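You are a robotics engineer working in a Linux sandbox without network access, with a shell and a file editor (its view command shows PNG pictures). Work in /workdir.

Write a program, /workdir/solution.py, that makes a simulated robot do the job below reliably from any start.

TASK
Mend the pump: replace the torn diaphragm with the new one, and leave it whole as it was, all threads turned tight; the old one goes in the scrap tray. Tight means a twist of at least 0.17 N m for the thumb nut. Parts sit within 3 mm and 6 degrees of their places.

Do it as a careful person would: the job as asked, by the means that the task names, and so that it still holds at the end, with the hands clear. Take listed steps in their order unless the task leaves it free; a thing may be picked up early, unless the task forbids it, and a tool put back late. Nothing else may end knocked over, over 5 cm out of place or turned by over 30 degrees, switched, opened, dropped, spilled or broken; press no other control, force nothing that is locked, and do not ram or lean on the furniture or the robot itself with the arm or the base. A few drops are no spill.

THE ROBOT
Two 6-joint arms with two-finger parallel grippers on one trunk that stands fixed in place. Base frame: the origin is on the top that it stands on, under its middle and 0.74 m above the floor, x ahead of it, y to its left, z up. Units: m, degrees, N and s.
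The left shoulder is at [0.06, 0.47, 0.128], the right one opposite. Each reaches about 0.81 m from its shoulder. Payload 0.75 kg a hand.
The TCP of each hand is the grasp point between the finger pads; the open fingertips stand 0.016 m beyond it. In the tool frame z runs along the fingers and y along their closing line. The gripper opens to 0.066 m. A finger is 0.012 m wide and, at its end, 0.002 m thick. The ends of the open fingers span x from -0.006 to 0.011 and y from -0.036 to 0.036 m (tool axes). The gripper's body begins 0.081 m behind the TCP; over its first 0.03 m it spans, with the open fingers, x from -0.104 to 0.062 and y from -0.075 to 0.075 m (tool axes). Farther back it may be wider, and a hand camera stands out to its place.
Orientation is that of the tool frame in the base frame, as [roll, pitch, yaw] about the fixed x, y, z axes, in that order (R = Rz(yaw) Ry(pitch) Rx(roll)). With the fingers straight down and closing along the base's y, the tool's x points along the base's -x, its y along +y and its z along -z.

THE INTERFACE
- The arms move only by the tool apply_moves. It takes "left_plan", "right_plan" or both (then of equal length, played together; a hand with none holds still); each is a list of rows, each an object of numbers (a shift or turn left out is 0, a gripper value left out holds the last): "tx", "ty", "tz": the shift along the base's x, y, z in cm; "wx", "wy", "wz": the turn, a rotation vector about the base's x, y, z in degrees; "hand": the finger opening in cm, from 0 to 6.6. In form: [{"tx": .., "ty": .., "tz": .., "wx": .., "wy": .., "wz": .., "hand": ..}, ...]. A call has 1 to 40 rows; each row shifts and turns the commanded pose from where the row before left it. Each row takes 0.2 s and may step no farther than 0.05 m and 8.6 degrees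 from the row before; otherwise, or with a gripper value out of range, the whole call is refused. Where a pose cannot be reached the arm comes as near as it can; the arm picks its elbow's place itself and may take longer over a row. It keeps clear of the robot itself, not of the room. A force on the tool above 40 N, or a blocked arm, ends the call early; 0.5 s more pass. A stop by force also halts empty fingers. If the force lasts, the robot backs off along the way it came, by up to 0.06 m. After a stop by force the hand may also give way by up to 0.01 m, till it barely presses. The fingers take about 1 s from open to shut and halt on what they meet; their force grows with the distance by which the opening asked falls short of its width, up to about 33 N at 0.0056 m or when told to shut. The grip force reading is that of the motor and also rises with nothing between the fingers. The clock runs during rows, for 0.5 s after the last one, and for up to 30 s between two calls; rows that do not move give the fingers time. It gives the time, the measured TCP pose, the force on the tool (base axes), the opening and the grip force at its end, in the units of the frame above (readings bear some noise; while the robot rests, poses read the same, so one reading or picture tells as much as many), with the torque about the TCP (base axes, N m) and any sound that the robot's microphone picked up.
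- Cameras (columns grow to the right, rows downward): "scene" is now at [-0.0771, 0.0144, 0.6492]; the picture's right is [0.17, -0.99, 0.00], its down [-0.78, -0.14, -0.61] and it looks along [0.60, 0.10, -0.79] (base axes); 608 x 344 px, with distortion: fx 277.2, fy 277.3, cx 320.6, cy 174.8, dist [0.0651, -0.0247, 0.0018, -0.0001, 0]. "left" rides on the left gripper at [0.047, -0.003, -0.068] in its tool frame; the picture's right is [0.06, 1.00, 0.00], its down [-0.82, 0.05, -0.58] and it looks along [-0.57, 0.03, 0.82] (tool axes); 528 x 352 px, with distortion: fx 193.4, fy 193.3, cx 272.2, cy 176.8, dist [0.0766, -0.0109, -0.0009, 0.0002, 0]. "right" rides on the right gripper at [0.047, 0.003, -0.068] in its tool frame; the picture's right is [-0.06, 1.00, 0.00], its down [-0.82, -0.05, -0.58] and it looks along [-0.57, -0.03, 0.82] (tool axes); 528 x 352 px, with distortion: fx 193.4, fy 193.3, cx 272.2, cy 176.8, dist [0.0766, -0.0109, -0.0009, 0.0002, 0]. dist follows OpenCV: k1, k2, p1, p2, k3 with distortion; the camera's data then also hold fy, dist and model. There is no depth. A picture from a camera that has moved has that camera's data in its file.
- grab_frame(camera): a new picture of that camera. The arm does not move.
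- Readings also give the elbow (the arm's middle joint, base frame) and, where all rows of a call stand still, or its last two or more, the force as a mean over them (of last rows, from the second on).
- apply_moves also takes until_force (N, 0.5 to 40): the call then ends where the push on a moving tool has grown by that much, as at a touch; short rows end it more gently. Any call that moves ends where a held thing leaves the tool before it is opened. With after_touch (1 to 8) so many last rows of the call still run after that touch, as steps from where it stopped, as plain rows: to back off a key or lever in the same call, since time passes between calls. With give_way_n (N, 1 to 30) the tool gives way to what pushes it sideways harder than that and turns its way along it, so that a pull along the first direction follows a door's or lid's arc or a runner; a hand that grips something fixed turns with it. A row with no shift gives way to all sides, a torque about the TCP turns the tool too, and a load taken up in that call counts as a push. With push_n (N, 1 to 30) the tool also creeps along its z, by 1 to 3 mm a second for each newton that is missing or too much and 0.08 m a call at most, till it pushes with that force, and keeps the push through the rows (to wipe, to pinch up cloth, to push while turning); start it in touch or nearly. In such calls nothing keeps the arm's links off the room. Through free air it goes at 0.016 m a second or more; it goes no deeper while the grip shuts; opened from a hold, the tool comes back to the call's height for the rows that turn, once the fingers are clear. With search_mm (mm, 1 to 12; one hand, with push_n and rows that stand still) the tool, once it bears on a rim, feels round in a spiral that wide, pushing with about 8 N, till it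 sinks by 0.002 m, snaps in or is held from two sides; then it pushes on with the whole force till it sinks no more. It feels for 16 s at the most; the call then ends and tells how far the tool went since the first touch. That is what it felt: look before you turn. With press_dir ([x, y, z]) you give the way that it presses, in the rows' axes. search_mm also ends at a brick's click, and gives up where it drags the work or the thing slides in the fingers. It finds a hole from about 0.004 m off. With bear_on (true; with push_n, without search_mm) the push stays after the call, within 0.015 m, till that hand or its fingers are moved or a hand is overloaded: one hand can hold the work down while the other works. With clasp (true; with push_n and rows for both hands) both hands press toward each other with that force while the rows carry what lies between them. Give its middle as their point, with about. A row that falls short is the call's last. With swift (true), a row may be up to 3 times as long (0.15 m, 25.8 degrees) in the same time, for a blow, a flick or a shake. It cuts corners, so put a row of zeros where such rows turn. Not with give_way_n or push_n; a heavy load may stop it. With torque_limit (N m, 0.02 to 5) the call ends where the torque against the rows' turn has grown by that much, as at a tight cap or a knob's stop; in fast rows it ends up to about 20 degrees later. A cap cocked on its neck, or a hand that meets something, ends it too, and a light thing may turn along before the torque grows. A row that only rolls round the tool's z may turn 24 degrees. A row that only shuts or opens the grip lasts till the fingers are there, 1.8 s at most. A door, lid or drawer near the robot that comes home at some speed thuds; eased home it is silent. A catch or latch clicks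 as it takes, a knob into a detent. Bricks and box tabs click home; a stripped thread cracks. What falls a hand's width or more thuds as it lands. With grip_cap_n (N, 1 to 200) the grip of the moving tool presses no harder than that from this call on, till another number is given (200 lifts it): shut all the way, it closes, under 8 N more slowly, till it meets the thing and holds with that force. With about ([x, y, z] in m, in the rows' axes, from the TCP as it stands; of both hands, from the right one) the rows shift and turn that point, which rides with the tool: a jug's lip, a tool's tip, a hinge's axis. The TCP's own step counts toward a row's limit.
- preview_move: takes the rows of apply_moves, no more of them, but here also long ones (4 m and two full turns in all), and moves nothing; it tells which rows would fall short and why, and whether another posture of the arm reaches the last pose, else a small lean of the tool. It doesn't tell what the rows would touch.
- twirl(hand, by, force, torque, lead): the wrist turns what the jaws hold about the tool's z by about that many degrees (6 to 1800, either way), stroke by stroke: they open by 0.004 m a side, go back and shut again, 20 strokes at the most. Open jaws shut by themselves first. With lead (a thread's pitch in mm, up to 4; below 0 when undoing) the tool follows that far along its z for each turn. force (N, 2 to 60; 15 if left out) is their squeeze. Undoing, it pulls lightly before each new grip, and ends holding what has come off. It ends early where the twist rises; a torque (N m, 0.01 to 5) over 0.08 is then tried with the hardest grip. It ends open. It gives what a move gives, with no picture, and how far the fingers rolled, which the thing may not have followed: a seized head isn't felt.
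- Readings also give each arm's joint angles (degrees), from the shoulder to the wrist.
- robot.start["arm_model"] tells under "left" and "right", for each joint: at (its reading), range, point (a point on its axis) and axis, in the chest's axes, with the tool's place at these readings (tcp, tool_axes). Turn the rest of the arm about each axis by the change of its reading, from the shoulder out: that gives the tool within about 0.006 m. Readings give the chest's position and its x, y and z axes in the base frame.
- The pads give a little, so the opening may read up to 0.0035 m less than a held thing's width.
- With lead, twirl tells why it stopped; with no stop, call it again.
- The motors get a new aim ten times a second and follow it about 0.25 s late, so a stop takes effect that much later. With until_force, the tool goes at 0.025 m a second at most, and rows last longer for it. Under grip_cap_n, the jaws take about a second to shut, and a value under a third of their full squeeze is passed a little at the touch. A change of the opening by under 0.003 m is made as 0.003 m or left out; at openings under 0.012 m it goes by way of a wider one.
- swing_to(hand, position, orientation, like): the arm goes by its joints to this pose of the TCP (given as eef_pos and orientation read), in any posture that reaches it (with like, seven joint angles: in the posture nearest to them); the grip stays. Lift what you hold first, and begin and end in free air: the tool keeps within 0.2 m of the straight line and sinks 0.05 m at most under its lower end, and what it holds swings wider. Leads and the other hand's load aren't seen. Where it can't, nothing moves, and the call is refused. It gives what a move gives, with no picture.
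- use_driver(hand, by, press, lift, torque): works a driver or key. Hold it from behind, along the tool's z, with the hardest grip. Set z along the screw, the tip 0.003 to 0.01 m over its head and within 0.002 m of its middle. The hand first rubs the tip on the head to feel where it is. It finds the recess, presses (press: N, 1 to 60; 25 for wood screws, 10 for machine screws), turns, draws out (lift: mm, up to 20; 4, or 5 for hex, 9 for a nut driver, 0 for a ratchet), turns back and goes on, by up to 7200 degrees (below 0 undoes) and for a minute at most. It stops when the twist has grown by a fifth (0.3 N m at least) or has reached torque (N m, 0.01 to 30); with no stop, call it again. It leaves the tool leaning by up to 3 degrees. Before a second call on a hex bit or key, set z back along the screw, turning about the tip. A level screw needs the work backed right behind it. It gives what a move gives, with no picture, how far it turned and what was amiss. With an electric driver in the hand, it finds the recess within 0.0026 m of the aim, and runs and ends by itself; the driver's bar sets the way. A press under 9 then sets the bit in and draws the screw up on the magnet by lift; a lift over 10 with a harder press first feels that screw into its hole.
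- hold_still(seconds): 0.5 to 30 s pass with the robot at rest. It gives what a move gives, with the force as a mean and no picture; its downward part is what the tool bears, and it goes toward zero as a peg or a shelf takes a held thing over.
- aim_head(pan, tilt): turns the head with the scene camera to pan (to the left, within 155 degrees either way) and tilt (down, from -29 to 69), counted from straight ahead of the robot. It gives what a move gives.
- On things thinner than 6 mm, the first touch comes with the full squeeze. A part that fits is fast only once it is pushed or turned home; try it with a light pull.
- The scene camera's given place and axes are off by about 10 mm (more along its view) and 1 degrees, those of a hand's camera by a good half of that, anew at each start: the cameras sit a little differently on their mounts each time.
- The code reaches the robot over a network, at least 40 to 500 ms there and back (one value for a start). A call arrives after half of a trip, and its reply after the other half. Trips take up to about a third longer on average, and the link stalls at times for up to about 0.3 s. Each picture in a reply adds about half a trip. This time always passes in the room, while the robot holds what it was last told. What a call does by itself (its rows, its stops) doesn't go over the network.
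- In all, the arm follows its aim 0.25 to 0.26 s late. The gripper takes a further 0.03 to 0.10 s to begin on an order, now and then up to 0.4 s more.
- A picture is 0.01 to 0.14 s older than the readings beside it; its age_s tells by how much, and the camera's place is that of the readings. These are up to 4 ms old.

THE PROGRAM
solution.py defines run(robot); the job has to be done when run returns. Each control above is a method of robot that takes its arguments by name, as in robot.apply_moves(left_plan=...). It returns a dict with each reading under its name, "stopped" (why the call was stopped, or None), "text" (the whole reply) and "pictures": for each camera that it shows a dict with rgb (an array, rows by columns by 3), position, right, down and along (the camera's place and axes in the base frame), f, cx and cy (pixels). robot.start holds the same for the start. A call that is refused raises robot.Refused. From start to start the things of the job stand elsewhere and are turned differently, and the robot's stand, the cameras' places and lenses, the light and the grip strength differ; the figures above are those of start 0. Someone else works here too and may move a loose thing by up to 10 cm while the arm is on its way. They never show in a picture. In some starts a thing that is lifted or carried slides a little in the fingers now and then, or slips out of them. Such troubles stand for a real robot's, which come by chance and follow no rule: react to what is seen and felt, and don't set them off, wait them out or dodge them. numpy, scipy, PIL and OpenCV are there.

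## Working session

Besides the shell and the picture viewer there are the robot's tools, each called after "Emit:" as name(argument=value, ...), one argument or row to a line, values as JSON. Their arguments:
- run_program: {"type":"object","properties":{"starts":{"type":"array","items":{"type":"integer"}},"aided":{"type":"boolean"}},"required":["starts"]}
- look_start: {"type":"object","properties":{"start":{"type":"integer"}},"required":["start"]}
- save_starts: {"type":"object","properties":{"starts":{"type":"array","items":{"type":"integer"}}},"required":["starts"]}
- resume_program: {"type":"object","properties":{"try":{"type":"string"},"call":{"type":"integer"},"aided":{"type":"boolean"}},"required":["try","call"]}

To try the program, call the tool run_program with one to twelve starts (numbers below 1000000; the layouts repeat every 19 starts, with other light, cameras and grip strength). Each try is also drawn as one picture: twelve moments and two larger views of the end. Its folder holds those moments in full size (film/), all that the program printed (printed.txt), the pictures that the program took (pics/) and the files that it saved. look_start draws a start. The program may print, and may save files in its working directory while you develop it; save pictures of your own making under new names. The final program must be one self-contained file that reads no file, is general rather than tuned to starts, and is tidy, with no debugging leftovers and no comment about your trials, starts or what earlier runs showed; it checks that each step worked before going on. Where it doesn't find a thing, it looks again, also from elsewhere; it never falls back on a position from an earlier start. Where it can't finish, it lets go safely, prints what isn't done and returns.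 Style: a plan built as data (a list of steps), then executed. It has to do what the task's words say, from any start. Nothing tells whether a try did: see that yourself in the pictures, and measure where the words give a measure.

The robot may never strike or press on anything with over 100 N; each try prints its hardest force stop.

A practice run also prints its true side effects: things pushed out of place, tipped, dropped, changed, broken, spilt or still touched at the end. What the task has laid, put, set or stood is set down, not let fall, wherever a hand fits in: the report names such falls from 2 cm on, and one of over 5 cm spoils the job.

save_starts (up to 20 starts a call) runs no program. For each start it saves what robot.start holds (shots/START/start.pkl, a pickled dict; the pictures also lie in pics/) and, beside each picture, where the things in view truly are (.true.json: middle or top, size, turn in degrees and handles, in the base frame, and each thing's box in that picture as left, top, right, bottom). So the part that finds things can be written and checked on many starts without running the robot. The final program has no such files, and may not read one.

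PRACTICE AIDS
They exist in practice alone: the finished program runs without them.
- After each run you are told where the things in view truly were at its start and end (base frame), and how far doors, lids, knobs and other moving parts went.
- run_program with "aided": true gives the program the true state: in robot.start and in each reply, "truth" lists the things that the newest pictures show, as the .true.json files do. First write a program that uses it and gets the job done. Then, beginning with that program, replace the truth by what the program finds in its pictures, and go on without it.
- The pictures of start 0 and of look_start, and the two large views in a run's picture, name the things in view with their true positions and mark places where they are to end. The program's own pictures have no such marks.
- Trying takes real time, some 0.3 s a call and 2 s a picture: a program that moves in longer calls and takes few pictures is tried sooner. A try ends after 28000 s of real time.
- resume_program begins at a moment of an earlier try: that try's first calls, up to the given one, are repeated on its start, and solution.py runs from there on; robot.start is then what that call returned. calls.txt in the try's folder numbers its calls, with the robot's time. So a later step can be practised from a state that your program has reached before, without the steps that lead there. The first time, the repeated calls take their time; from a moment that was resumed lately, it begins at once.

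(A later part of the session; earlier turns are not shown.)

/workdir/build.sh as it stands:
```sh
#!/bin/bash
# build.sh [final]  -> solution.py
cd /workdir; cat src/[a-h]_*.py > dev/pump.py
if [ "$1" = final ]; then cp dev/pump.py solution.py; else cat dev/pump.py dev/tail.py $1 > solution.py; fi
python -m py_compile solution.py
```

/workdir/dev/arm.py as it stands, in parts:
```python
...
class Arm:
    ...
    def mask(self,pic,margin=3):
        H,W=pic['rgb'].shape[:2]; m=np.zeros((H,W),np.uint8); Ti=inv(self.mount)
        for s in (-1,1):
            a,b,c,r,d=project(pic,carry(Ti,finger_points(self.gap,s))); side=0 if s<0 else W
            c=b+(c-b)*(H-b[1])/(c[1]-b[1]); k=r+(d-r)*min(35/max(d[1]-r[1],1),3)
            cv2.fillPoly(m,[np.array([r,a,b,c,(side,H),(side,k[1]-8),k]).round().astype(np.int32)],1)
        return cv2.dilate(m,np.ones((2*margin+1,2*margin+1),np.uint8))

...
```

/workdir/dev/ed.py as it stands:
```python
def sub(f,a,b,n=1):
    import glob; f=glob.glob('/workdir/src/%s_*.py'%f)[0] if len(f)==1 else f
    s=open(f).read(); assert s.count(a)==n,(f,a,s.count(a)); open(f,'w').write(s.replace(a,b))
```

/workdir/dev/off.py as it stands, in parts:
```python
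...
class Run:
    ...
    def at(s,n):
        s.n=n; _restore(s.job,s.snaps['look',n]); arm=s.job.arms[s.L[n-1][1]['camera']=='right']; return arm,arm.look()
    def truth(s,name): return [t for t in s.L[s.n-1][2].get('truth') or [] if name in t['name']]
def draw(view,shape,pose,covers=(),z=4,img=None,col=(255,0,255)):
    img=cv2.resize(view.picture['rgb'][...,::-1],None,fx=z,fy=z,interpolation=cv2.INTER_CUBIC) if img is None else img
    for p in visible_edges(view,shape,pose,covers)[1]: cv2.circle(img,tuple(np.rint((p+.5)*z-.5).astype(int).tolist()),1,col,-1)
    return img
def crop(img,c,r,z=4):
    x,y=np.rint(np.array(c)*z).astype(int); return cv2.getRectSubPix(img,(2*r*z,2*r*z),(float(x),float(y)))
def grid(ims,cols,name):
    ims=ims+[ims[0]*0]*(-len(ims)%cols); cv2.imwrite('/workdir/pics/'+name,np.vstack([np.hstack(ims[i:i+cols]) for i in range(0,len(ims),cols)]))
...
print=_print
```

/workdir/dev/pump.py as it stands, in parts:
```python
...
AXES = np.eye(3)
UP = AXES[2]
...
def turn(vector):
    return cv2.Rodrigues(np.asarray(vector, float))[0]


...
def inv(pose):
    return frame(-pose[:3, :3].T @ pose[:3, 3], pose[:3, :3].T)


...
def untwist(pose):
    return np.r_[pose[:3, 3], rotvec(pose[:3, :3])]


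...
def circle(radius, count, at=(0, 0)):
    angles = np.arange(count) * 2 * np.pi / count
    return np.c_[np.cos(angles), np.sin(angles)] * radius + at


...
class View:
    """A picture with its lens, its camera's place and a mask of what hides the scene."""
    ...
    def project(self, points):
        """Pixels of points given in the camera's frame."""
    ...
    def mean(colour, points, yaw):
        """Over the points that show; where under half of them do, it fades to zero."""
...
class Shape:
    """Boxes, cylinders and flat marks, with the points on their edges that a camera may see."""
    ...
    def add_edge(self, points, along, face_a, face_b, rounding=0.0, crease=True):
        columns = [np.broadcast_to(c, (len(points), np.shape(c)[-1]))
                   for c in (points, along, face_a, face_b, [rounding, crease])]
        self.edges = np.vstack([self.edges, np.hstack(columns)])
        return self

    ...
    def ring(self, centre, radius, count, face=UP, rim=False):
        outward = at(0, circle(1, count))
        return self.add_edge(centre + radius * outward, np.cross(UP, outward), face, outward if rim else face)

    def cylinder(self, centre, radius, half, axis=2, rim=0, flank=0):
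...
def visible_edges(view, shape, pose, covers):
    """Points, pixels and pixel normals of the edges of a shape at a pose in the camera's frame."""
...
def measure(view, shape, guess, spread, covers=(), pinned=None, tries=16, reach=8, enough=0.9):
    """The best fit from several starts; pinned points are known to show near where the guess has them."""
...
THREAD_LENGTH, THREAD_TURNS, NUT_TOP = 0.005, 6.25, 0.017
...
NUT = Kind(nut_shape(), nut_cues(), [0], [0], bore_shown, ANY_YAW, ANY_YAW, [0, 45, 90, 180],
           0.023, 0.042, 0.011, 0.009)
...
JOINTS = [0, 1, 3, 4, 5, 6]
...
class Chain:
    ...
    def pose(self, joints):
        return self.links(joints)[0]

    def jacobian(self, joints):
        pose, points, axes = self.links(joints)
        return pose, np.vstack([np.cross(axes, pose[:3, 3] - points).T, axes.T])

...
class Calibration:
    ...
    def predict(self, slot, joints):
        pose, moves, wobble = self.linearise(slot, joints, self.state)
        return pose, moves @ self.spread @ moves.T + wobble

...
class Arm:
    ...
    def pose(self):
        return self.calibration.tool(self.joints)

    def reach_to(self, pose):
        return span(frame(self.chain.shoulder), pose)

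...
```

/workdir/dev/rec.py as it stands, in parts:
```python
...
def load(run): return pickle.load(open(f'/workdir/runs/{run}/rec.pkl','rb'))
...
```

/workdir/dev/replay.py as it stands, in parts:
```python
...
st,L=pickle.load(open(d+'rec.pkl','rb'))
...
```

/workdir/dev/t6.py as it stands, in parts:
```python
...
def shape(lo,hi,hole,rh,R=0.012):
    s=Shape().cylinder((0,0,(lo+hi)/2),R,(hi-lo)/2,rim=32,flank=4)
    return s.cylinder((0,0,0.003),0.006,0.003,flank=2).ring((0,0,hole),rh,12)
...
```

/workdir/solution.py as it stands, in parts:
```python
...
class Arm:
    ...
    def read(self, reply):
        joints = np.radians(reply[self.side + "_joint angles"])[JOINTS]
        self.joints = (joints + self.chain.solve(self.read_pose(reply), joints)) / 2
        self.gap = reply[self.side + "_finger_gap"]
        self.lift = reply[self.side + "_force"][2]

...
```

```bash
cd /workdir && cat > dev/t13.py <<'E'
from off import *
from off import _p,_OUT,_MM,_restore,_FITS
R=Run('030_start0'); ims=[]
for n in (143,232,240,265,273,299):
    arm,v=R.at(n); pose,sp=arm.calibration.predict('loose',arm.joints)
    f=measure(v,NUT.shape,pose,sp); c=v.project(f.pose[:3,3]+f.pose[:3,2]*.01)
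    ims+=[crop(draw(v,NUT.shape,f.pose,z=6),c,35,6)]; print(n,f.quality,len(visible_edges(v,NUT.shape,f.pose,())[0]),R.truth('nut'))
grid(ims,3,'a.png')
E
PYTHONPATH=dev python dev/t13.py
```

```text
Traceback (most recent call last):
  File "/workdir/dev/t13.py", line 1, in <module>
    from off import *
  File "/workdir/dev/off.py", line 2, in <module>
    import os,pickle,numpy as np,cv2; os.environ['REPLAY']='1'
    ^^^^^^^^^^^^^^^^^^^^^^^^^^^^^^^^
ModuleNotFoundError: No module named 'cv2'
```

View /workdir/pics/a.png

```text
The path /workdir/pics/a.png does not exist. Please provide a valid path.
```

```bash
cd /workdir && echo $PYTHONPATH; ls pics 2>/dev/null | head; cd dev && python t13.py
```

```text
m1.png
s5.png
t10.png
143 0.6666666666666666 66 [{'name': 'thumb nut', 'centre': [0.092, 0.218, 0.009], 'size': [0.024, 0.023, 0.017], 'yaw': 34.0, 'tilt': 0, 'foot_top_z': [0.0, 0.017]}, {'name': 'thumb nut', 'centre': [0.152, 0.122, 0.146], 'size': [0.024, 0.023, 0.017], 'yaw': 45.0, 'tilt': 0, 'foot_top_z': [0.138, 0.155]}]
232 0.5454545454545454 66 [{'name': 'thumb nut', 'centre': [0.092, 0.218, 0.009], 'size': [0.024, 0.023, 0.017], 'yaw': 34.0, 'tilt': 0, 'foot_top_z': [0.0, 0.017]}, {'name': 'thumb nut', 'centre': [0.223, 0.258, 0.009], 'size': [0.024, 0.023, 0.017], 'yaw': -21.0, 'tilt': 0, 'foot_top_z': [0.0, 0.017]}]
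240 0.7076923076923077 65 [{'name': 'thumb nut', 'centre': [0.092, 0.218, 0.009], 'size': [0.024, 0.023, 0.017], 'yaw': 34.0, 'tilt': 0, 'foot_top_z': [0.0, 0.017]}, {'name': 'thumb nut', 'centre': [0.223, 0.258, 0.009], 'size': [0.024, 0.023, 0.017], 'yaw': -21.0, 'tilt': 0, 'foot_top_z': [0.0, 0.017]}]
265 0.578125 64 [{'name': 'thumb nut', 'centre': [0.092, 0.218, 0.009], 'size': [0.024, 0.023, 0.017], 'yaw': 34.0, 'tilt': 0, 'foot_top_z': [0.0, 0.017]}, {'name': 'thumb nut', 'centre': [0.223, 0.258, 0.009], 'size': [0.024, 0.023, 0.017], 'yaw': -22.0, 'tilt': 0, 'foot_top_z': [0.0, 0.017]}]
273 0.7230769230769231 65 [{'name': 'thumb nut', 'centre': [0.092, 0.218, 0.009], 'size': [0.024, 0.023, 0.017], 'yaw': 34.0, 'tilt': 0, 'foot_top_z': [0.0, 0.017]}, {'name': 'thumb nut', 'centre': [0.223, 0.258, 0.009], 'size': [0.024, 0.023, 0.017], 'yaw': -22.0, 'tilt': 0, 'foot_top_z': [0.0, 0.017]}]
299 0.6307692307692307 65 [{'name': 'thumb nut', 'centre': [0.092, 0.218, 0.009], 'size': [0.024, 0.023, 0.017], 'yaw': 34.0, 'tilt': 0, 'foot_top_z': [0.0, 0.017]}, {'name': 'thumb nut', 'centre': [0.223, 0.259, 0.009], 'size': [0.024, 0.023, 0.017], 'yaw': -24.0, 'tilt': 0, 'foot_top_z': [0.0, 0.017]}]
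```

View /workdir/pics/a.png

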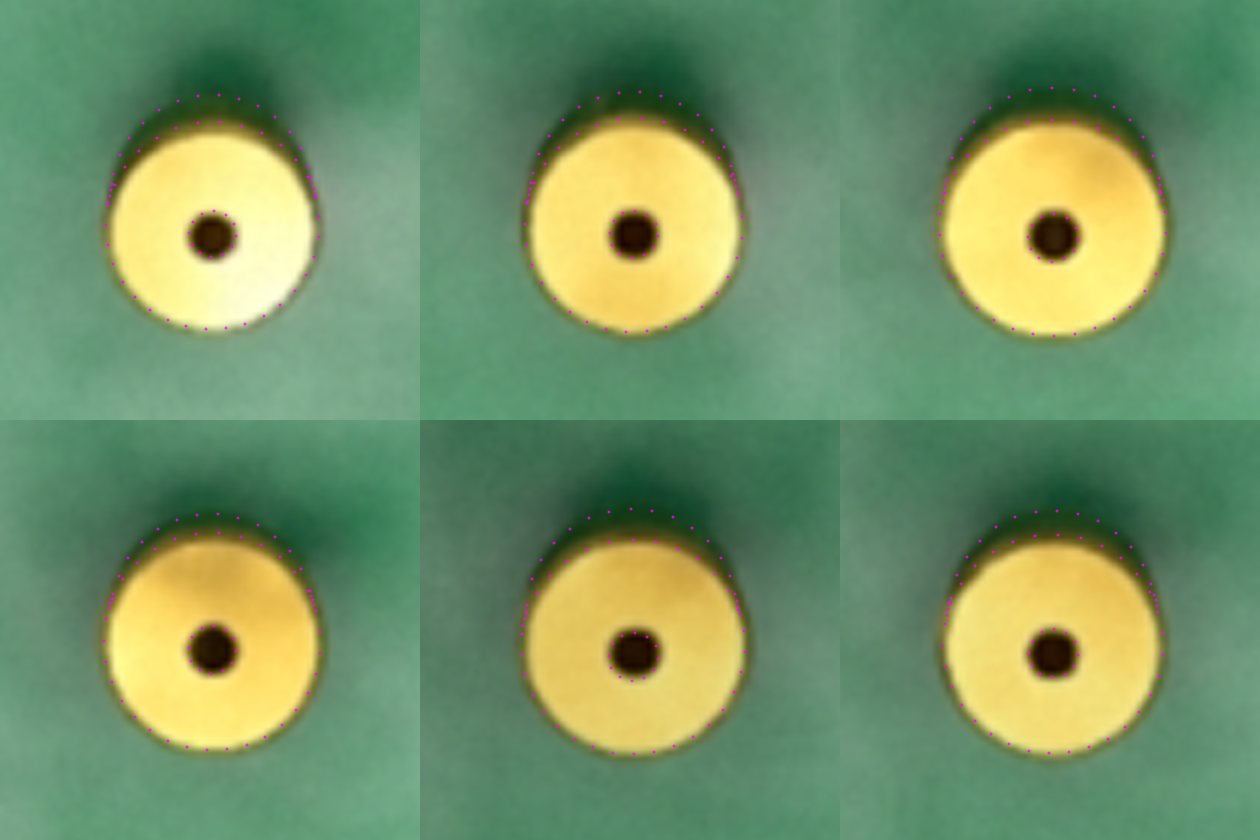

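```bash
cd /workdir && cat dev/replay.py; cat > dev/collect.py <<'E'
# replay a run with its own code and keep every fit's input
import sys,os,pickle,numpy as np; os.environ['REPLAY']='1'
run=sys.argv[1]; d=f'/workdir/runs/{run}/'; st,L=pickle.load(open(d+'rec.pkl','rb'))
G={'__name__':'sol'}; exec(compile(open(d+'solution.py').read(),'sol','exec'),G)
class Done(BaseException): pass
class R:
    start=st; Refused=KeyError; i=0
    def __getattr__(s,n):
        def f(**k):
            if R.i>=len(L) or L[R.i][0]!=n: raise Done
            R.i+=1
            if isinstance(L[R.i-1][2],str): raise KeyError(L[R.i-1][2])
            return L[R.i-1][2]
        return f
out=[]; m=G['measure']
def meas(view,shape,guess,spread,covers=(),**k):
    r=m(view,shape,guess,spread,covers,**k); kind=[n for n in ('NUT','HEAD','DIAPHRAGM') if G[n].shape is shape]
    f=sys._getframe(1).f_code.co_name
    if kind: out.append(dict(run=run,n=R.i,kind=kind[0],by=f,picture=view.picture,mask=view.mask.copy(),place=view.place,guess=guess,spread=spread,k=k,q=r.quality,pose=r.pose,truth=L[R.i-1][2].get('truth')))
    return r
G['measure']=meas; G['_print']=lambda *a,**k:0
try: G['run'](R())
except Done: pass
print(run,R.i,len(L),len(out)); pickle.dump(out,open(f'/tmp/fits_{run}.pkl','wb'))
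E
nproc; for r in 030_start0 030_start1 030_start3 030_start13 030_start17 030_start23 029_start1 029_start7 028_start0; do OMP_NUM_THREADS=1 python dev/collect.py $r & done; wait
```

```text
# replay a run offline with the code that made it (plus the current tail) and save its snapshots
import sys,os,pickle; os.environ['REPLAY']='1'
run=sys.argv[1]; d=f'/workdir/runs/{run}/'
src=open(d+'solution.py').read().split('# ---- development only')[0]+open('/workdir/dev/tail.py').read()
G={'__name__':'sol'}; exec(compile(src,'sol','exec'),G)
st,L=pickle.load(open(d+'rec.pkl','rb'))
class R:
    start=st; Refused=type('Refused',(Exception,),{}); i=0
    def __getattr__(s,n):
        def call(**k):
            m,kw,r=L[R.i]; R.i+=1; assert m==n,(R.i,m,n)
            if isinstance(r,str): raise R.Refused(r)
            return r
        return call
G['run'](R()); pickle.dump((G['_SNAPS'],G['_JOB'][-1].free),open(d+'snaps.pkl','wb'))
2
calls 22 real 10 s {'aim_head': 0, 'grab_frame': 0, 'swing_to': 0, 'apply_moves': 0} cpu 3
calls 22 real 16 s {'aim_head': 0, 'grab_frame': 0, 'swing_to': 0, 'apply_moves': 0} cpu 4
calls 22 real 16 s {'aim_head': 0, 'grab_frame': 0, 'swing_to': 0, 'apply_moves': 0} cpu 4
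030_start13 1189 1189 61
030_start0 1017 1017 69
030_start1 1234 1234 61
030_start17 1491 1491 72
030_start3 356 356 13
030_start23 406 406 34Traceback (most recent call last):
  File "/workdir/dev/collect.py", line 22, in <module>
    try: G['run'](R())
         ~~~~~~~~^^^^^
  File "sol", line 1654, in run
  File "sol", line 1596, in run
  File "sol", line 1584, in carry_out
  File "sol", line 1627, in g
  File "sol", line 1627, in g
  File "sol", line 1099, in measure_pump
  File "sol", line 1078, in look
  File "sol", line 842, in observe
TypeError: meas() takes from 4 to 5 positional arguments but 7 were given
Traceback (most recent call last):
  File "/workdir/dev/collect.py", line 22, in <module>
    try: G['run'](R())
         ~~~~~~~~^^^^^
  File "sol", line 1690, in run
  File "sol", line 1612, in run
  File "sol", line 1643, in g
  File "sol", line 1600, in carry_out
  File "sol", line 1643, in g
  File "sol", line 1643, in g
  File "sol", line 1100, in measure_pump
  File "sol", line 1079, in look
  File "sol", line 843, in observe
TypeError: meas() takes from 4 to 5 positional arguments but 7 were given
Traceback (most recent call last):
  File "/workdir/dev/collect.py", line 22, in <module>
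    try: G['run'](R())
         ~~~~~~~~^^^^^
  File "sol", line 1690, in run
  File "sol", line 1612, in run
  File "sol", line 1643, in g
  File "sol", line 1600, in carry_out
  File "sol", line 1643, in g
  File "sol", line 1643, in g
  File "sol", line 1100, in measure_pump
  File "sol", line 1079, in look
  File "sol", line 843, in observe
TypeError: meas() takes from 4 to 5 positional arguments but 7 were given
```

```bash
cd /workdir && cat > dev/t14.py <<'E'
from off import *
import glob,collections
D=[d for f in sorted(glob.glob('/tmp/fits_030*.pkl')) for d in pickle.load(open(f,'rb')) if d['kind']=='NUT']
for d in D: v=View(d['picture'],d['place']); v.mask=d['mask']; d['v']=v
print(collections.Counter(d['by'] for d in D))
# measure the radial position of the top edge and the bore for views from above
ims=[]
for d in D:
    if d['by']=='observe' and len(ims)<48:
        v=d['v']; c=v.project(d['pose'][:3,3]+d['pose'][:3,2]*.01); r=int(193*0.02/d['pose'][2,3])
        im=cv2.resize(crop(draw(v,NUT.shape,d['pose'],z=6),c,r,6),(200,200),interpolation=cv2.INTER_AREA); cv2.putText(im,'%s %d %.2f'%(d['run'][9:],d['n'],d['q']),(2,14),0,.5,(255,255,255),1); ims.append(im)
grid(ims,8,'a.png')
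E
cd dev && python t14.py
```

```text
Counter({'see_grip': 66, 'observe': 49, 'see_seated': 34})
```

View /workdir/pics/a.png

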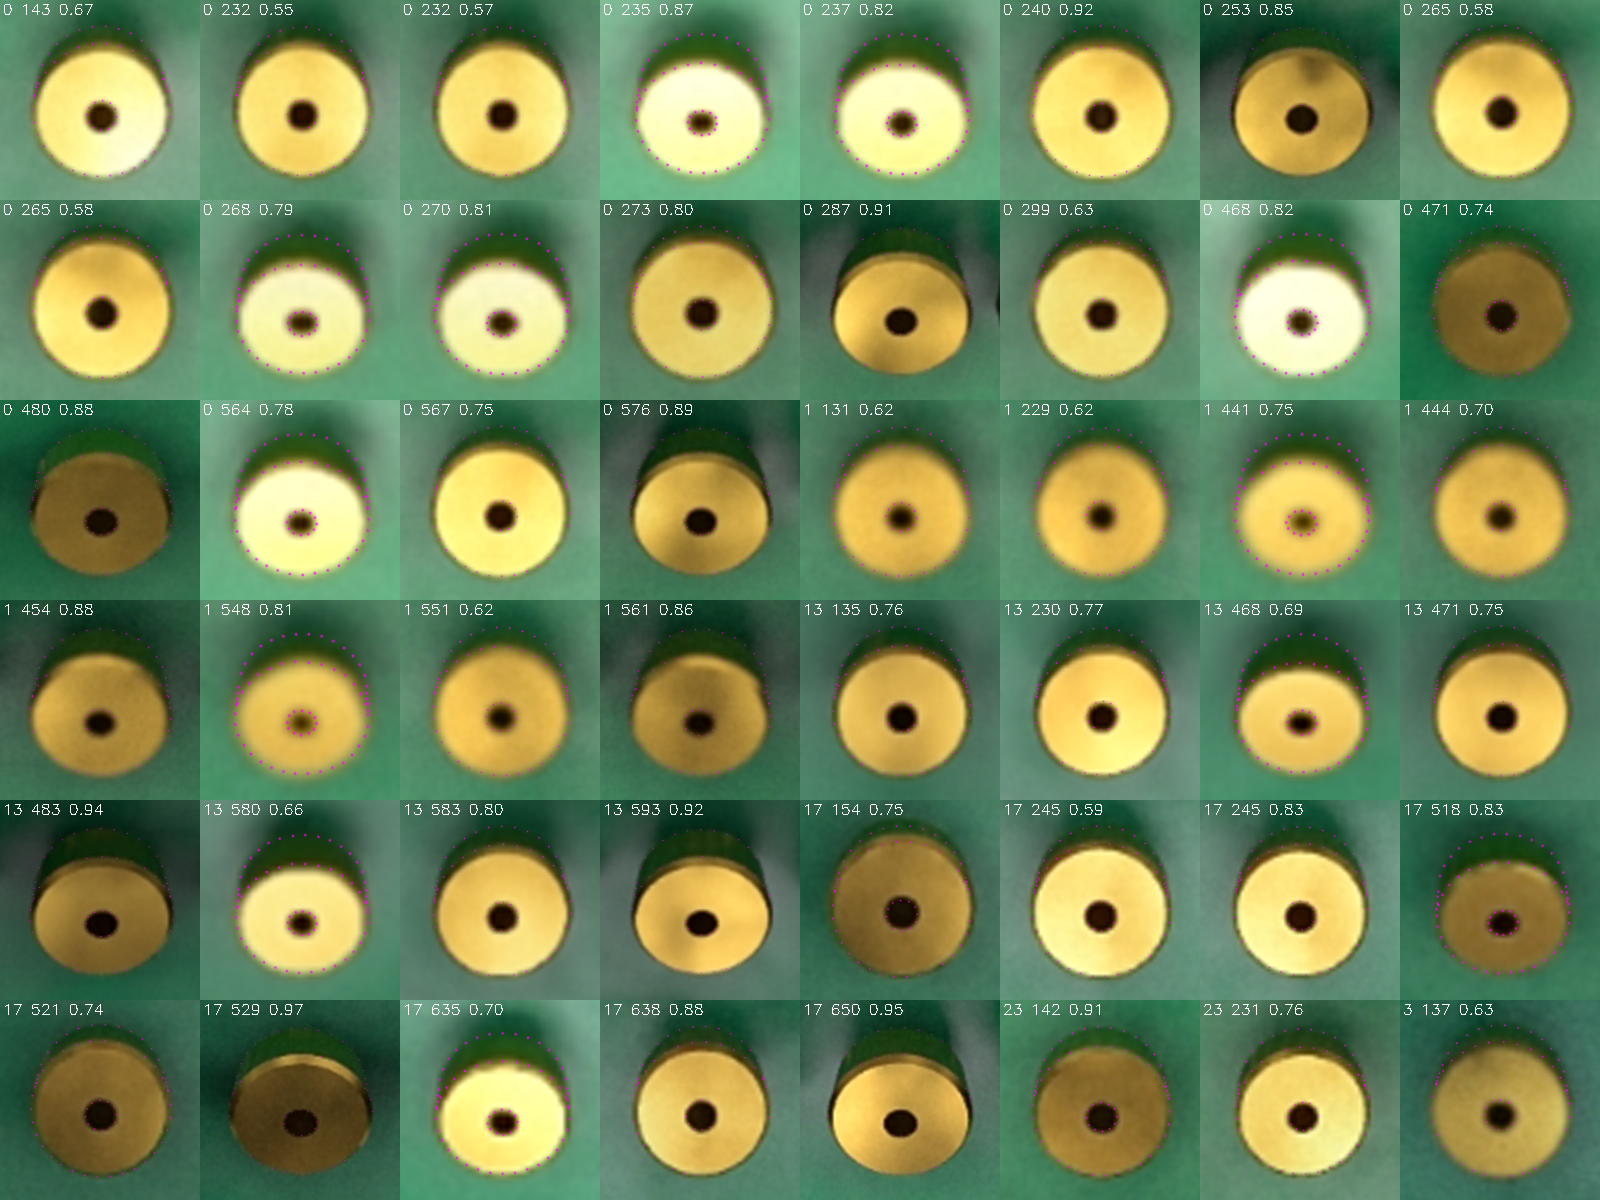

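```bash
cd /workdir && cat > dev/t15.py <<'E'
from off import *
from off import _OUT,_FITS
import glob,collections
D=[d for f in sorted(glob.glob('/tmp/fits_030*.pkl')) for d in pickle.load(open(f,'rb')) if d['kind']=='NUT']
for d in D: v=View(d['picture'],d['place']); v.mask=d['mask']; d['v']=v
def variant(r,top,rounding=0,flat=None,crease=True,R=0.012):
    s=Shape().cylinder((0,0,0.0109),R,0.0051,flank=4); s.cylinder((0,0,0.003),0.006,0.003,rim=14,flank=2)
    s.ring(UP*0.0058,R,32,-UP,True)
    o=at(0,circle(1,32)); s.add_edge(UP*top+r*o,np.cross(UP,o),UP,o,rounding,crease)
    if flat: s.ring(UP*0.017,flat,32)
    return s.ring(UP*NUT_TOP,0.00265,12).ring(UP*0,0.00265,12,-UP)
for name,s in [('now',NUT.shape),('mid',variant(0.0115,0.0165)),('round1',variant(0.011,0.016,0.001)),('round.8',variant(0.011,0.016,0.0008)),('inner',variant(0.011,0.017)),('11.3',variant(0.0113,0.0167)),('both',variant(0.012,0.016,0,0.011))]:
    Q=collections.defaultdict(list); Z=collections.defaultdict(list)
    for d in D:
        f=measure(d['v'],s,d['guess'],d['spread'],**d['k']); Q[d['by']].append(f.quality); Z[d['by']].append(untwist(inv(d['guess'])@f.pose)[:3]*1e3); _FITS.clear()
    print(name,*['| %s %.2f %.2f %.2f z%.2f sd%.2f'%(k,*np.percentile(q,[0,15,50]),np.mean(Z[k],0)[2],np.std(Z[k],0)[2]) for k,q in Q.items()])
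E
cd dev && python t15.py
```

```text
now | see_grip 0.51 0.93 0.97 z0.78 sd2.41 | observe 0.55 0.62 0.77 z-0.81 sd1.56 | see_seated 0.65 0.77 0.86 z-1.04 sd1.72
mid | see_grip 0.59 0.76 0.80 z0.77 sd2.20 | observe 0.68 0.76 0.85 z-0.36 sd0.73 | see_seated 0.66 0.71 0.77 z-1.22 sd1.64
round1 | see_grip 0.50 0.71 0.78 z0.38 sd2.15 | observe 0.58 0.71 0.77 z-1.06 sd1.19 | see_seated 0.56 0.65 0.73 z-1.51 sd1.65
round.8 | see_grip 0.64 0.76 0.80 z0.63 sd2.19 | observe 0.66 0.73 0.80 z-0.71 sd0.99 | see_seated 0.62 0.68 0.75 z-1.31 sd1.59
inner | see_grip 0.33 0.84 0.95 z0.95 sd2.42 | observe 0.72 0.78 0.94 z1.16 sd0.69 | see_seated 0.71 0.86 0.92 z-0.44 sd1.85
11.3 | see_grip 0.64 0.77 0.86 z0.81 sd2.25 | observe 0.73 0.79 0.92 z0.13 sd0.55 | see_seated 0.69 0.85 0.91 z-1.15 sd1.73
both | see_grip 0.51 0.89 0.95 z1.01 sd2.44 | observe 0.66 0.73 0.79 z0.85 sd0.66 | see_seated 0.69 0.78 0.87 z-0.49 sd1.86
```

```bash
cd /workdir && python - <<'E'
s=open('dev/t15.py').read()
s=s[:s.index('for name,s in')]+'''
for name,s in [('11.3',variant(0.0113,0.0167)),('11.2',variant(0.0112,0.0168)),('11.2/17',variant(0.0112,0.017)),('11.1',variant(0.0111,0.0169))]:
    Q=collections.defaultdict(list); Z=collections.defaultdict(list)
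    for d in D:
        f=measure(d['v'],s,d['guess'],d['spread'],**d['k']); Q[d['by']].append(f.quality); _FITS.clear()
        M=np.eye(4); M[:3,:3]=turn(AXES[0]*0)
        Z[d['by']].append((f.pose[:3,3]-d['pose'][:3,3])*1e3)
        if d['by']=='see_grip' and min(f.quality,d['q'])<.7: print('   ',d['run'],d['n'],d['q'],f.quality)
    print(name,*['| %s %.2f %.2f %.2f d%s sd%s'%(k,*np.percentile(q,[0,15,50]),np.round(np.median(Z[k],0),2),np.round(np.std(Z[k],0),2)) for k,q in Q.items()])
'''
open('dev/t15.py','w').write(s)
E
cd dev && python t15.py
```

```text
    030_start0 593 0.525 0.775
    030_start1 589 0.5128205128205128 0.7105263157894737
    030_start17 141 0.6363636363636364 0.6444444444444445
    030_start17 141 0.9512195121951219 0.6888888888888889
    030_start17 553 0.775 0.6829268292682927
    030_start17 668 0.525 0.7073170731707317
11.3 | see_grip 0.64 0.77 0.86 d[ 0.   0.1 -0. ] sd[0.1 0.2 0.4] | observe 0.73 0.79 0.92 d[ 0.   0.2 -0.3] sd[0.1 0.3 1.5] | see_seated 0.69 0.85 0.91 d[0.  0.1 0.1] sd[0.1 0.2 0.3]
    030_start0 593 0.525 0.575
    030_start1 589 0.5128205128205128 0.5263157894736842
    030_start17 141 0.6363636363636364 0.5333333333333333
    030_start17 668 0.525 0.6666666666666666
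11.2 | see_grip 0.53 0.81 0.95 d[ 0.   0.1 -0. ] sd[0.1 0.2 0.3] | observe 0.75 0.80 0.92 d[ 0.   0.3 -0.8] sd[0.1 0.4 1.6] | see_seated 0.70 0.86 0.92 d[ 0.   0.1 -0. ] sd[0.1 0.2 0.4]
    030_start0 593 0.525 0.75
    030_start1 589 0.5128205128205128 0.6578947368421053
    030_start17 141 0.6363636363636364 0.5555555555555556
    030_start17 668 0.525 0.7142857142857143
11.2/17 | see_grip 0.56 0.88 0.97 d[ 0.  -0.   0.1] sd[0.1 0.2 0.3] | observe 0.72 0.80 0.93 d[ 0.   0.2 -0.6] sd[0.1 0.4 1.6] | see_seated 0.69 0.86 0.92 d[0.  0.  0.1] sd[0.1 0.2 0.3]
    030_start0 593 0.525 0.475
    030_start1 589 0.5128205128205128 0.5128205128205128
    030_start17 141 0.6363636363636364 0.4666666666666667
    030_start17 553 0.775 0.6829268292682927
    030_start17 668 0.525 0.6190476190476191
11.1 | see_grip 0.47 0.87 0.95 d[ 0.   0.1 -0.1] sd[0.1 0.1 0.2] | observe 0.74 0.79 0.92 d[ 0.   0.4 -1. ] sd[0.1 0.5 1.7] | see_seated 0.71 0.85 0.91 d[ 0.   0.1 -0.3] sd[0.1 0.2 0.4]
```

```bash
cd /workdir && python - <<'E'
import sys; sys.path.insert(0,'dev')
from ed import sub
sub('d','''    shape = Shape().cylinder((0, 0, 0.0109), 0.012, 0.0051, rim=32, flank=4)
    shape.cylinder((0, 0, 0.003), 0.006, 0.003, rim=14, flank=2)
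''','''    shape = Shape().cylinder((0, 0, 0.0109), 0.012, 0.0051, flank=4)
    shape.cylinder((0, 0, 0.003), 0.006, 0.003, rim=14, flank=2)
    shape.ring(UP * 0.0058, 0.012, 32, -UP, True).ring(UP * NUT_TOP, 0.0112, 32, UP, True)
''')
E
./build.sh; cat > dev/t16.py <<'E'
from off import *
import re
rows=[]
for run in '030_start0 030_start1 030_start3 030_start13 030_start17 030_start23'.split():
    R=Run(run)
    for l in open(f'/workdir/runs/{run}/trace.txt'):
        m=re.match(r'\s*(\d+)\s+lower',l)
        if m:
            n=int(m[1]); k,r=R.L[n-1][1:]; side='left' if 'left_plan' in k else 'right'; arm=R.job.arms[side=='right']
            if r[side+'_force'][2]>5:
                q=np.radians(r[side+'_joint angles'])[JOINTS]; P,J=arm.chain.jacobian(q); Ji=np.linalg.inv(J); K=Ji.T@np.diag([80,80,80,10,10,10])@Ji
                prev=[R.L[n-j][2] for j in (4,3,2,1)]
                rows.append((arm.reach_to(P),P[2,3],K[2,2]/1e3,run[9:],n,[(round(p[side+'_eef_pos'][2]*1e3,1),p[side+'_force'][2]) for p in prev if side+'_force' in p]))
for r in sorted(rows): print('%.2f z%.3f K%.1f'%r[:3],*r[3:])
E
cd dev; python t16.py
```

```text
0.24 z0.021 K1.1 1 304 [(29.3, 1.8), (26.1, 2.2), (22.4, 2.0), (20.8, 21.7)]
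0.24 z0.016 K1.1 23 139 [(24.3, 1.5), (21.3, 1.2), (17.1, 2.5), (15.9, 19.7)]
0.25 z0.025 K1.0 3 292 [(31.7, 1.6), (29.7, 0.8), (26.2, 1.3), (25.4, 19.8)]
0.25 z0.015 K1.0 0 140 [(22.3, 1.5), (19.3, 1.8), (16.0, 1.2), (15.1, 26.1)]
0.26 z0.023 K0.9 17 323 [(32.0, 2.1), (28.0, 2.3), (24.3, 1.4), (22.7, 10.5)]
0.26 z0.016 K0.9 0 229 [(22.8, 2.1), (19.6, 1.5), (16.5, 1.5), (15.8, 18.1)]
0.27 z0.016 K0.9 0 296 [(25.1, 3.4), (21.2, 1.2), (17.3, 2.0), (15.6, 18.1)]
0.27 z0.016 K0.9 0 280 [(22.3, 2.6), (18.9, 1.9), (16.1, 8.2), (16.0, 28.0)]
0.27 z0.022 K0.9 13 302 [(29.5, 1.6), (25.0, 1.3), (22.9, 0.6), (22.2, 21.0)]
0.27 z0.016 K0.8 0 262 [(25.4, 1.5), (22.0, 2.1), (18.5, 2.2), (16.4, 15.3)]
0.27 z0.016 K0.8 0 246 [(26.0, 1.6), (22.6, 2.5), (18.8, 2.5), (16.5, 12.7)]
0.27 z0.017 K0.9 3 134 [(22.7, 2.2), (20.1, 1.7), (17.4, 0.9), (16.4, 22.3)]
0.28 z0.016 K0.8 13 227 [(25.1, 0.8), (21.3, 2.6), (17.0, 1.6), (16.2, 11.4)]
0.29 z0.017 K0.6 17 361 [(22.6, 1.1), (19.1, 2.4), (16.8, 9.6), (16.4, 20.2)]
0.30 z0.016 K0.7 23 228 [(23.0, 0.1), (19.5, 1.8), (16.6, 1.9), (16.1, 20.4)]
0.31 z0.016 K0.7 3 258 [(22.8, 2.0), (18.6, 1.3), (16.4, 5.1), (16.4, 15.9)]
0.31 z0.024 K0.7 1 262 [(31.2, 1.9), (27.9, 0.5), (25.1, 6.3), (24.5, 19.0)]
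0.31 z0.018 K0.7 17 242 [(25.9, 0.8), (24.2, 2.0), (20.9, 1.8), (18.6, 12.5)]
0.32 z0.025 K0.6 0 327 [(32.6, 0.8), (30.2, 0.4), (27.5, 1.7), (25.0, 10.9)]
0.36 z0.161 K0.7 0 588 [(166.3, 1.4), (163.1, 1.9), (161.2, 10.1)]
0.36 z0.157 K0.6 0 592 [(161.1, 16.1), (159.7, 16.3), (158.3, 14.1), (156.7, 12.6)]
0.37 z0.029 K0.5 23 373 [(35.0, 1.7), (31.7, 1.5), (29.8, 6.0), (29.3, 12.0)]
0.37 z0.163 K0.7 1 584 [(172.7, 0.7), (169.0, 1.2), (165.4, 1.5), (162.7, 12.3)]
0.37 z0.159 K0.7 1 588 [(162.6, 14.5), (160.9, 13.8), (160.1, 11.9), (158.7, 11.3)]
0.37 z0.168 K0.7 1 578 [(169.5, 2.6), (168.4, 8.9), (167.9, 10.5)]
0.38 z0.116 K0.5 0 417 [(123.9, 1.4), (120.0, 1.3), (116.2, 7.1), (115.9, 17.8)]
0.38 z0.142 K0.6 0 460 [(146.3, 2.3), (142.7, 1.4), (141.1, 3.0), (140.9, 13.0)]
0.39 z0.016 K0.5 1 226 [(20.0, 1.5), (16.1, 8.4), (16.1, 2.7), (16.0, 17.1)]
0.39 z0.137 K0.6 1 433 [(145.5, 0.9), (142.1, 0.9), (138.6, 1.9), (136.9, 11.1)]
0.39 z0.117 K0.5 1 384 [(124.5, 1.5), (121.5, 1.9), (118.8, 1.1), (116.7, 12.5)]
0.39 z0.163 K0.7 13 615 [(167.8, 1.4), (164.1, 1.3), (163.0, 2.7), (162.9, 14.9)]
0.40 z0.027 K0.4 13 259 [(35.6, -1.2), (31.8, 0.7), (28.7, 0.3), (27.1, 10.2)]
0.41 z0.161 K0.7 0 494 [(163.4, 1.7), (160.6, 4.7), (160.6, 12.4), (160.6, 15.3)]
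0.41 z0.017 K0.4 13 132 [(25.9, 1.6), (22.6, 1.4), (19.3, 1.2), (17.0, 10.9)]
0.41 z0.162 K0.7 13 429 [(170.6, 1.5), (166.7, 1.5), (163.2, 0.9), (162.4, 14.5)]
0.41 z0.138 K0.6 13 460 [(144.9, 0.0), (141.5, 1.3), (137.8, 6.1), (137.7, 15.4)]
0.42 z0.117 K0.5 13 379 [(125.9, 1.6), (120.9, 0.8), (117.7, 1.4), (116.5, 15.2)]
0.42 z0.162 K0.7 1 477 [(166.7, 0.9), (163.4, 1.3), (162.6, -1.5), (161.7, 13.7)]
0.44 z0.017 K0.4 1 128 [(25.6, 1.7), (23.1, 0.8), (19.6, 0.2), (16.9, 10.1)]
0.44 z0.028 K0.4 17 277 [(35.0, 0.8), (33.4, 0.3), (29.5, -0.2), (27.5, 11.2)]
0.44 z0.162 K0.7 13 500 [(170.4, 0.1), (166.7, 1.7), (162.4, 1.3), (161.7, 14.5)]
0.46 z0.016 K0.4 17 151 [(20.2, 0.6), (17.0, 9.1), (16.0, 9.5), (15.7, 16.2)]
0.46 z0.027 K0.3 0 368 [(35.7, 1.4), (31.5, 2.0), (27.8, 0.8), (26.3, 13.6)]
0.47 z0.024 K0.3 23 267 [(24.8, 0.8), (24.7, 4.7), (24.6, 7.2), (24.4, 19.8)]
0.50 z0.016 K0.3 13 329 [(23.8, 1.4), (21.0, 1.2), (17.8, 1.5), (16.4, 11.5)]
0.50 z0.162 K1.0 17 663 [(170.1, -0.1), (165.5, 0.6), (162.3, 8.2)]
0.50 z0.158 K0.9 17 667 [(160.9, 12.3), (161.0, 4.1), (160.9, 12.8), (157.9, 11.5)]
0.50 z0.117 K0.6 17 411 [(120.5, 2.8), (118.5, -0.3), (116.7, 8.3), (116.6, 10.9)]
0.50 z0.162 K1.0 17 464 [(164.9, 0.8), (161.8, 5.7), (161.8, 3.9), (161.0, 12.4)]
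0.50 z0.162 K1.0 17 491 [(162.1, -0.4), (161.8, 0.6), (161.8, 2.8), (161.7, 15.8)]
0.50 z0.137 K0.7 17 510 [(144.3, 0.4), (142.2, -0.2), (138.4, 0.8), (136.8, 14.2)]
0.51 z0.158 K1.1 17 552 [(161.9, 1.1), (161.4, 1.1), (161.2, 4.2), (158.7, 10.6)]
0.51 z0.021 K0.3 1 336 [(27.0, 1.2), (24.0, 0.8), (21.4, 1.3), (20.8, 14.6)]
0.52 z0.017 K0.3 23 336 [(23.8, -0.8), (17.2, 1.0), (17.0, 1.6), (16.8, 14.3)]
0.57 z0.017 K0.4 3 335 [(20.4, 0.7), (19.9, 0.5), (17.6, 4.1), (17.3, 13.0)]
```

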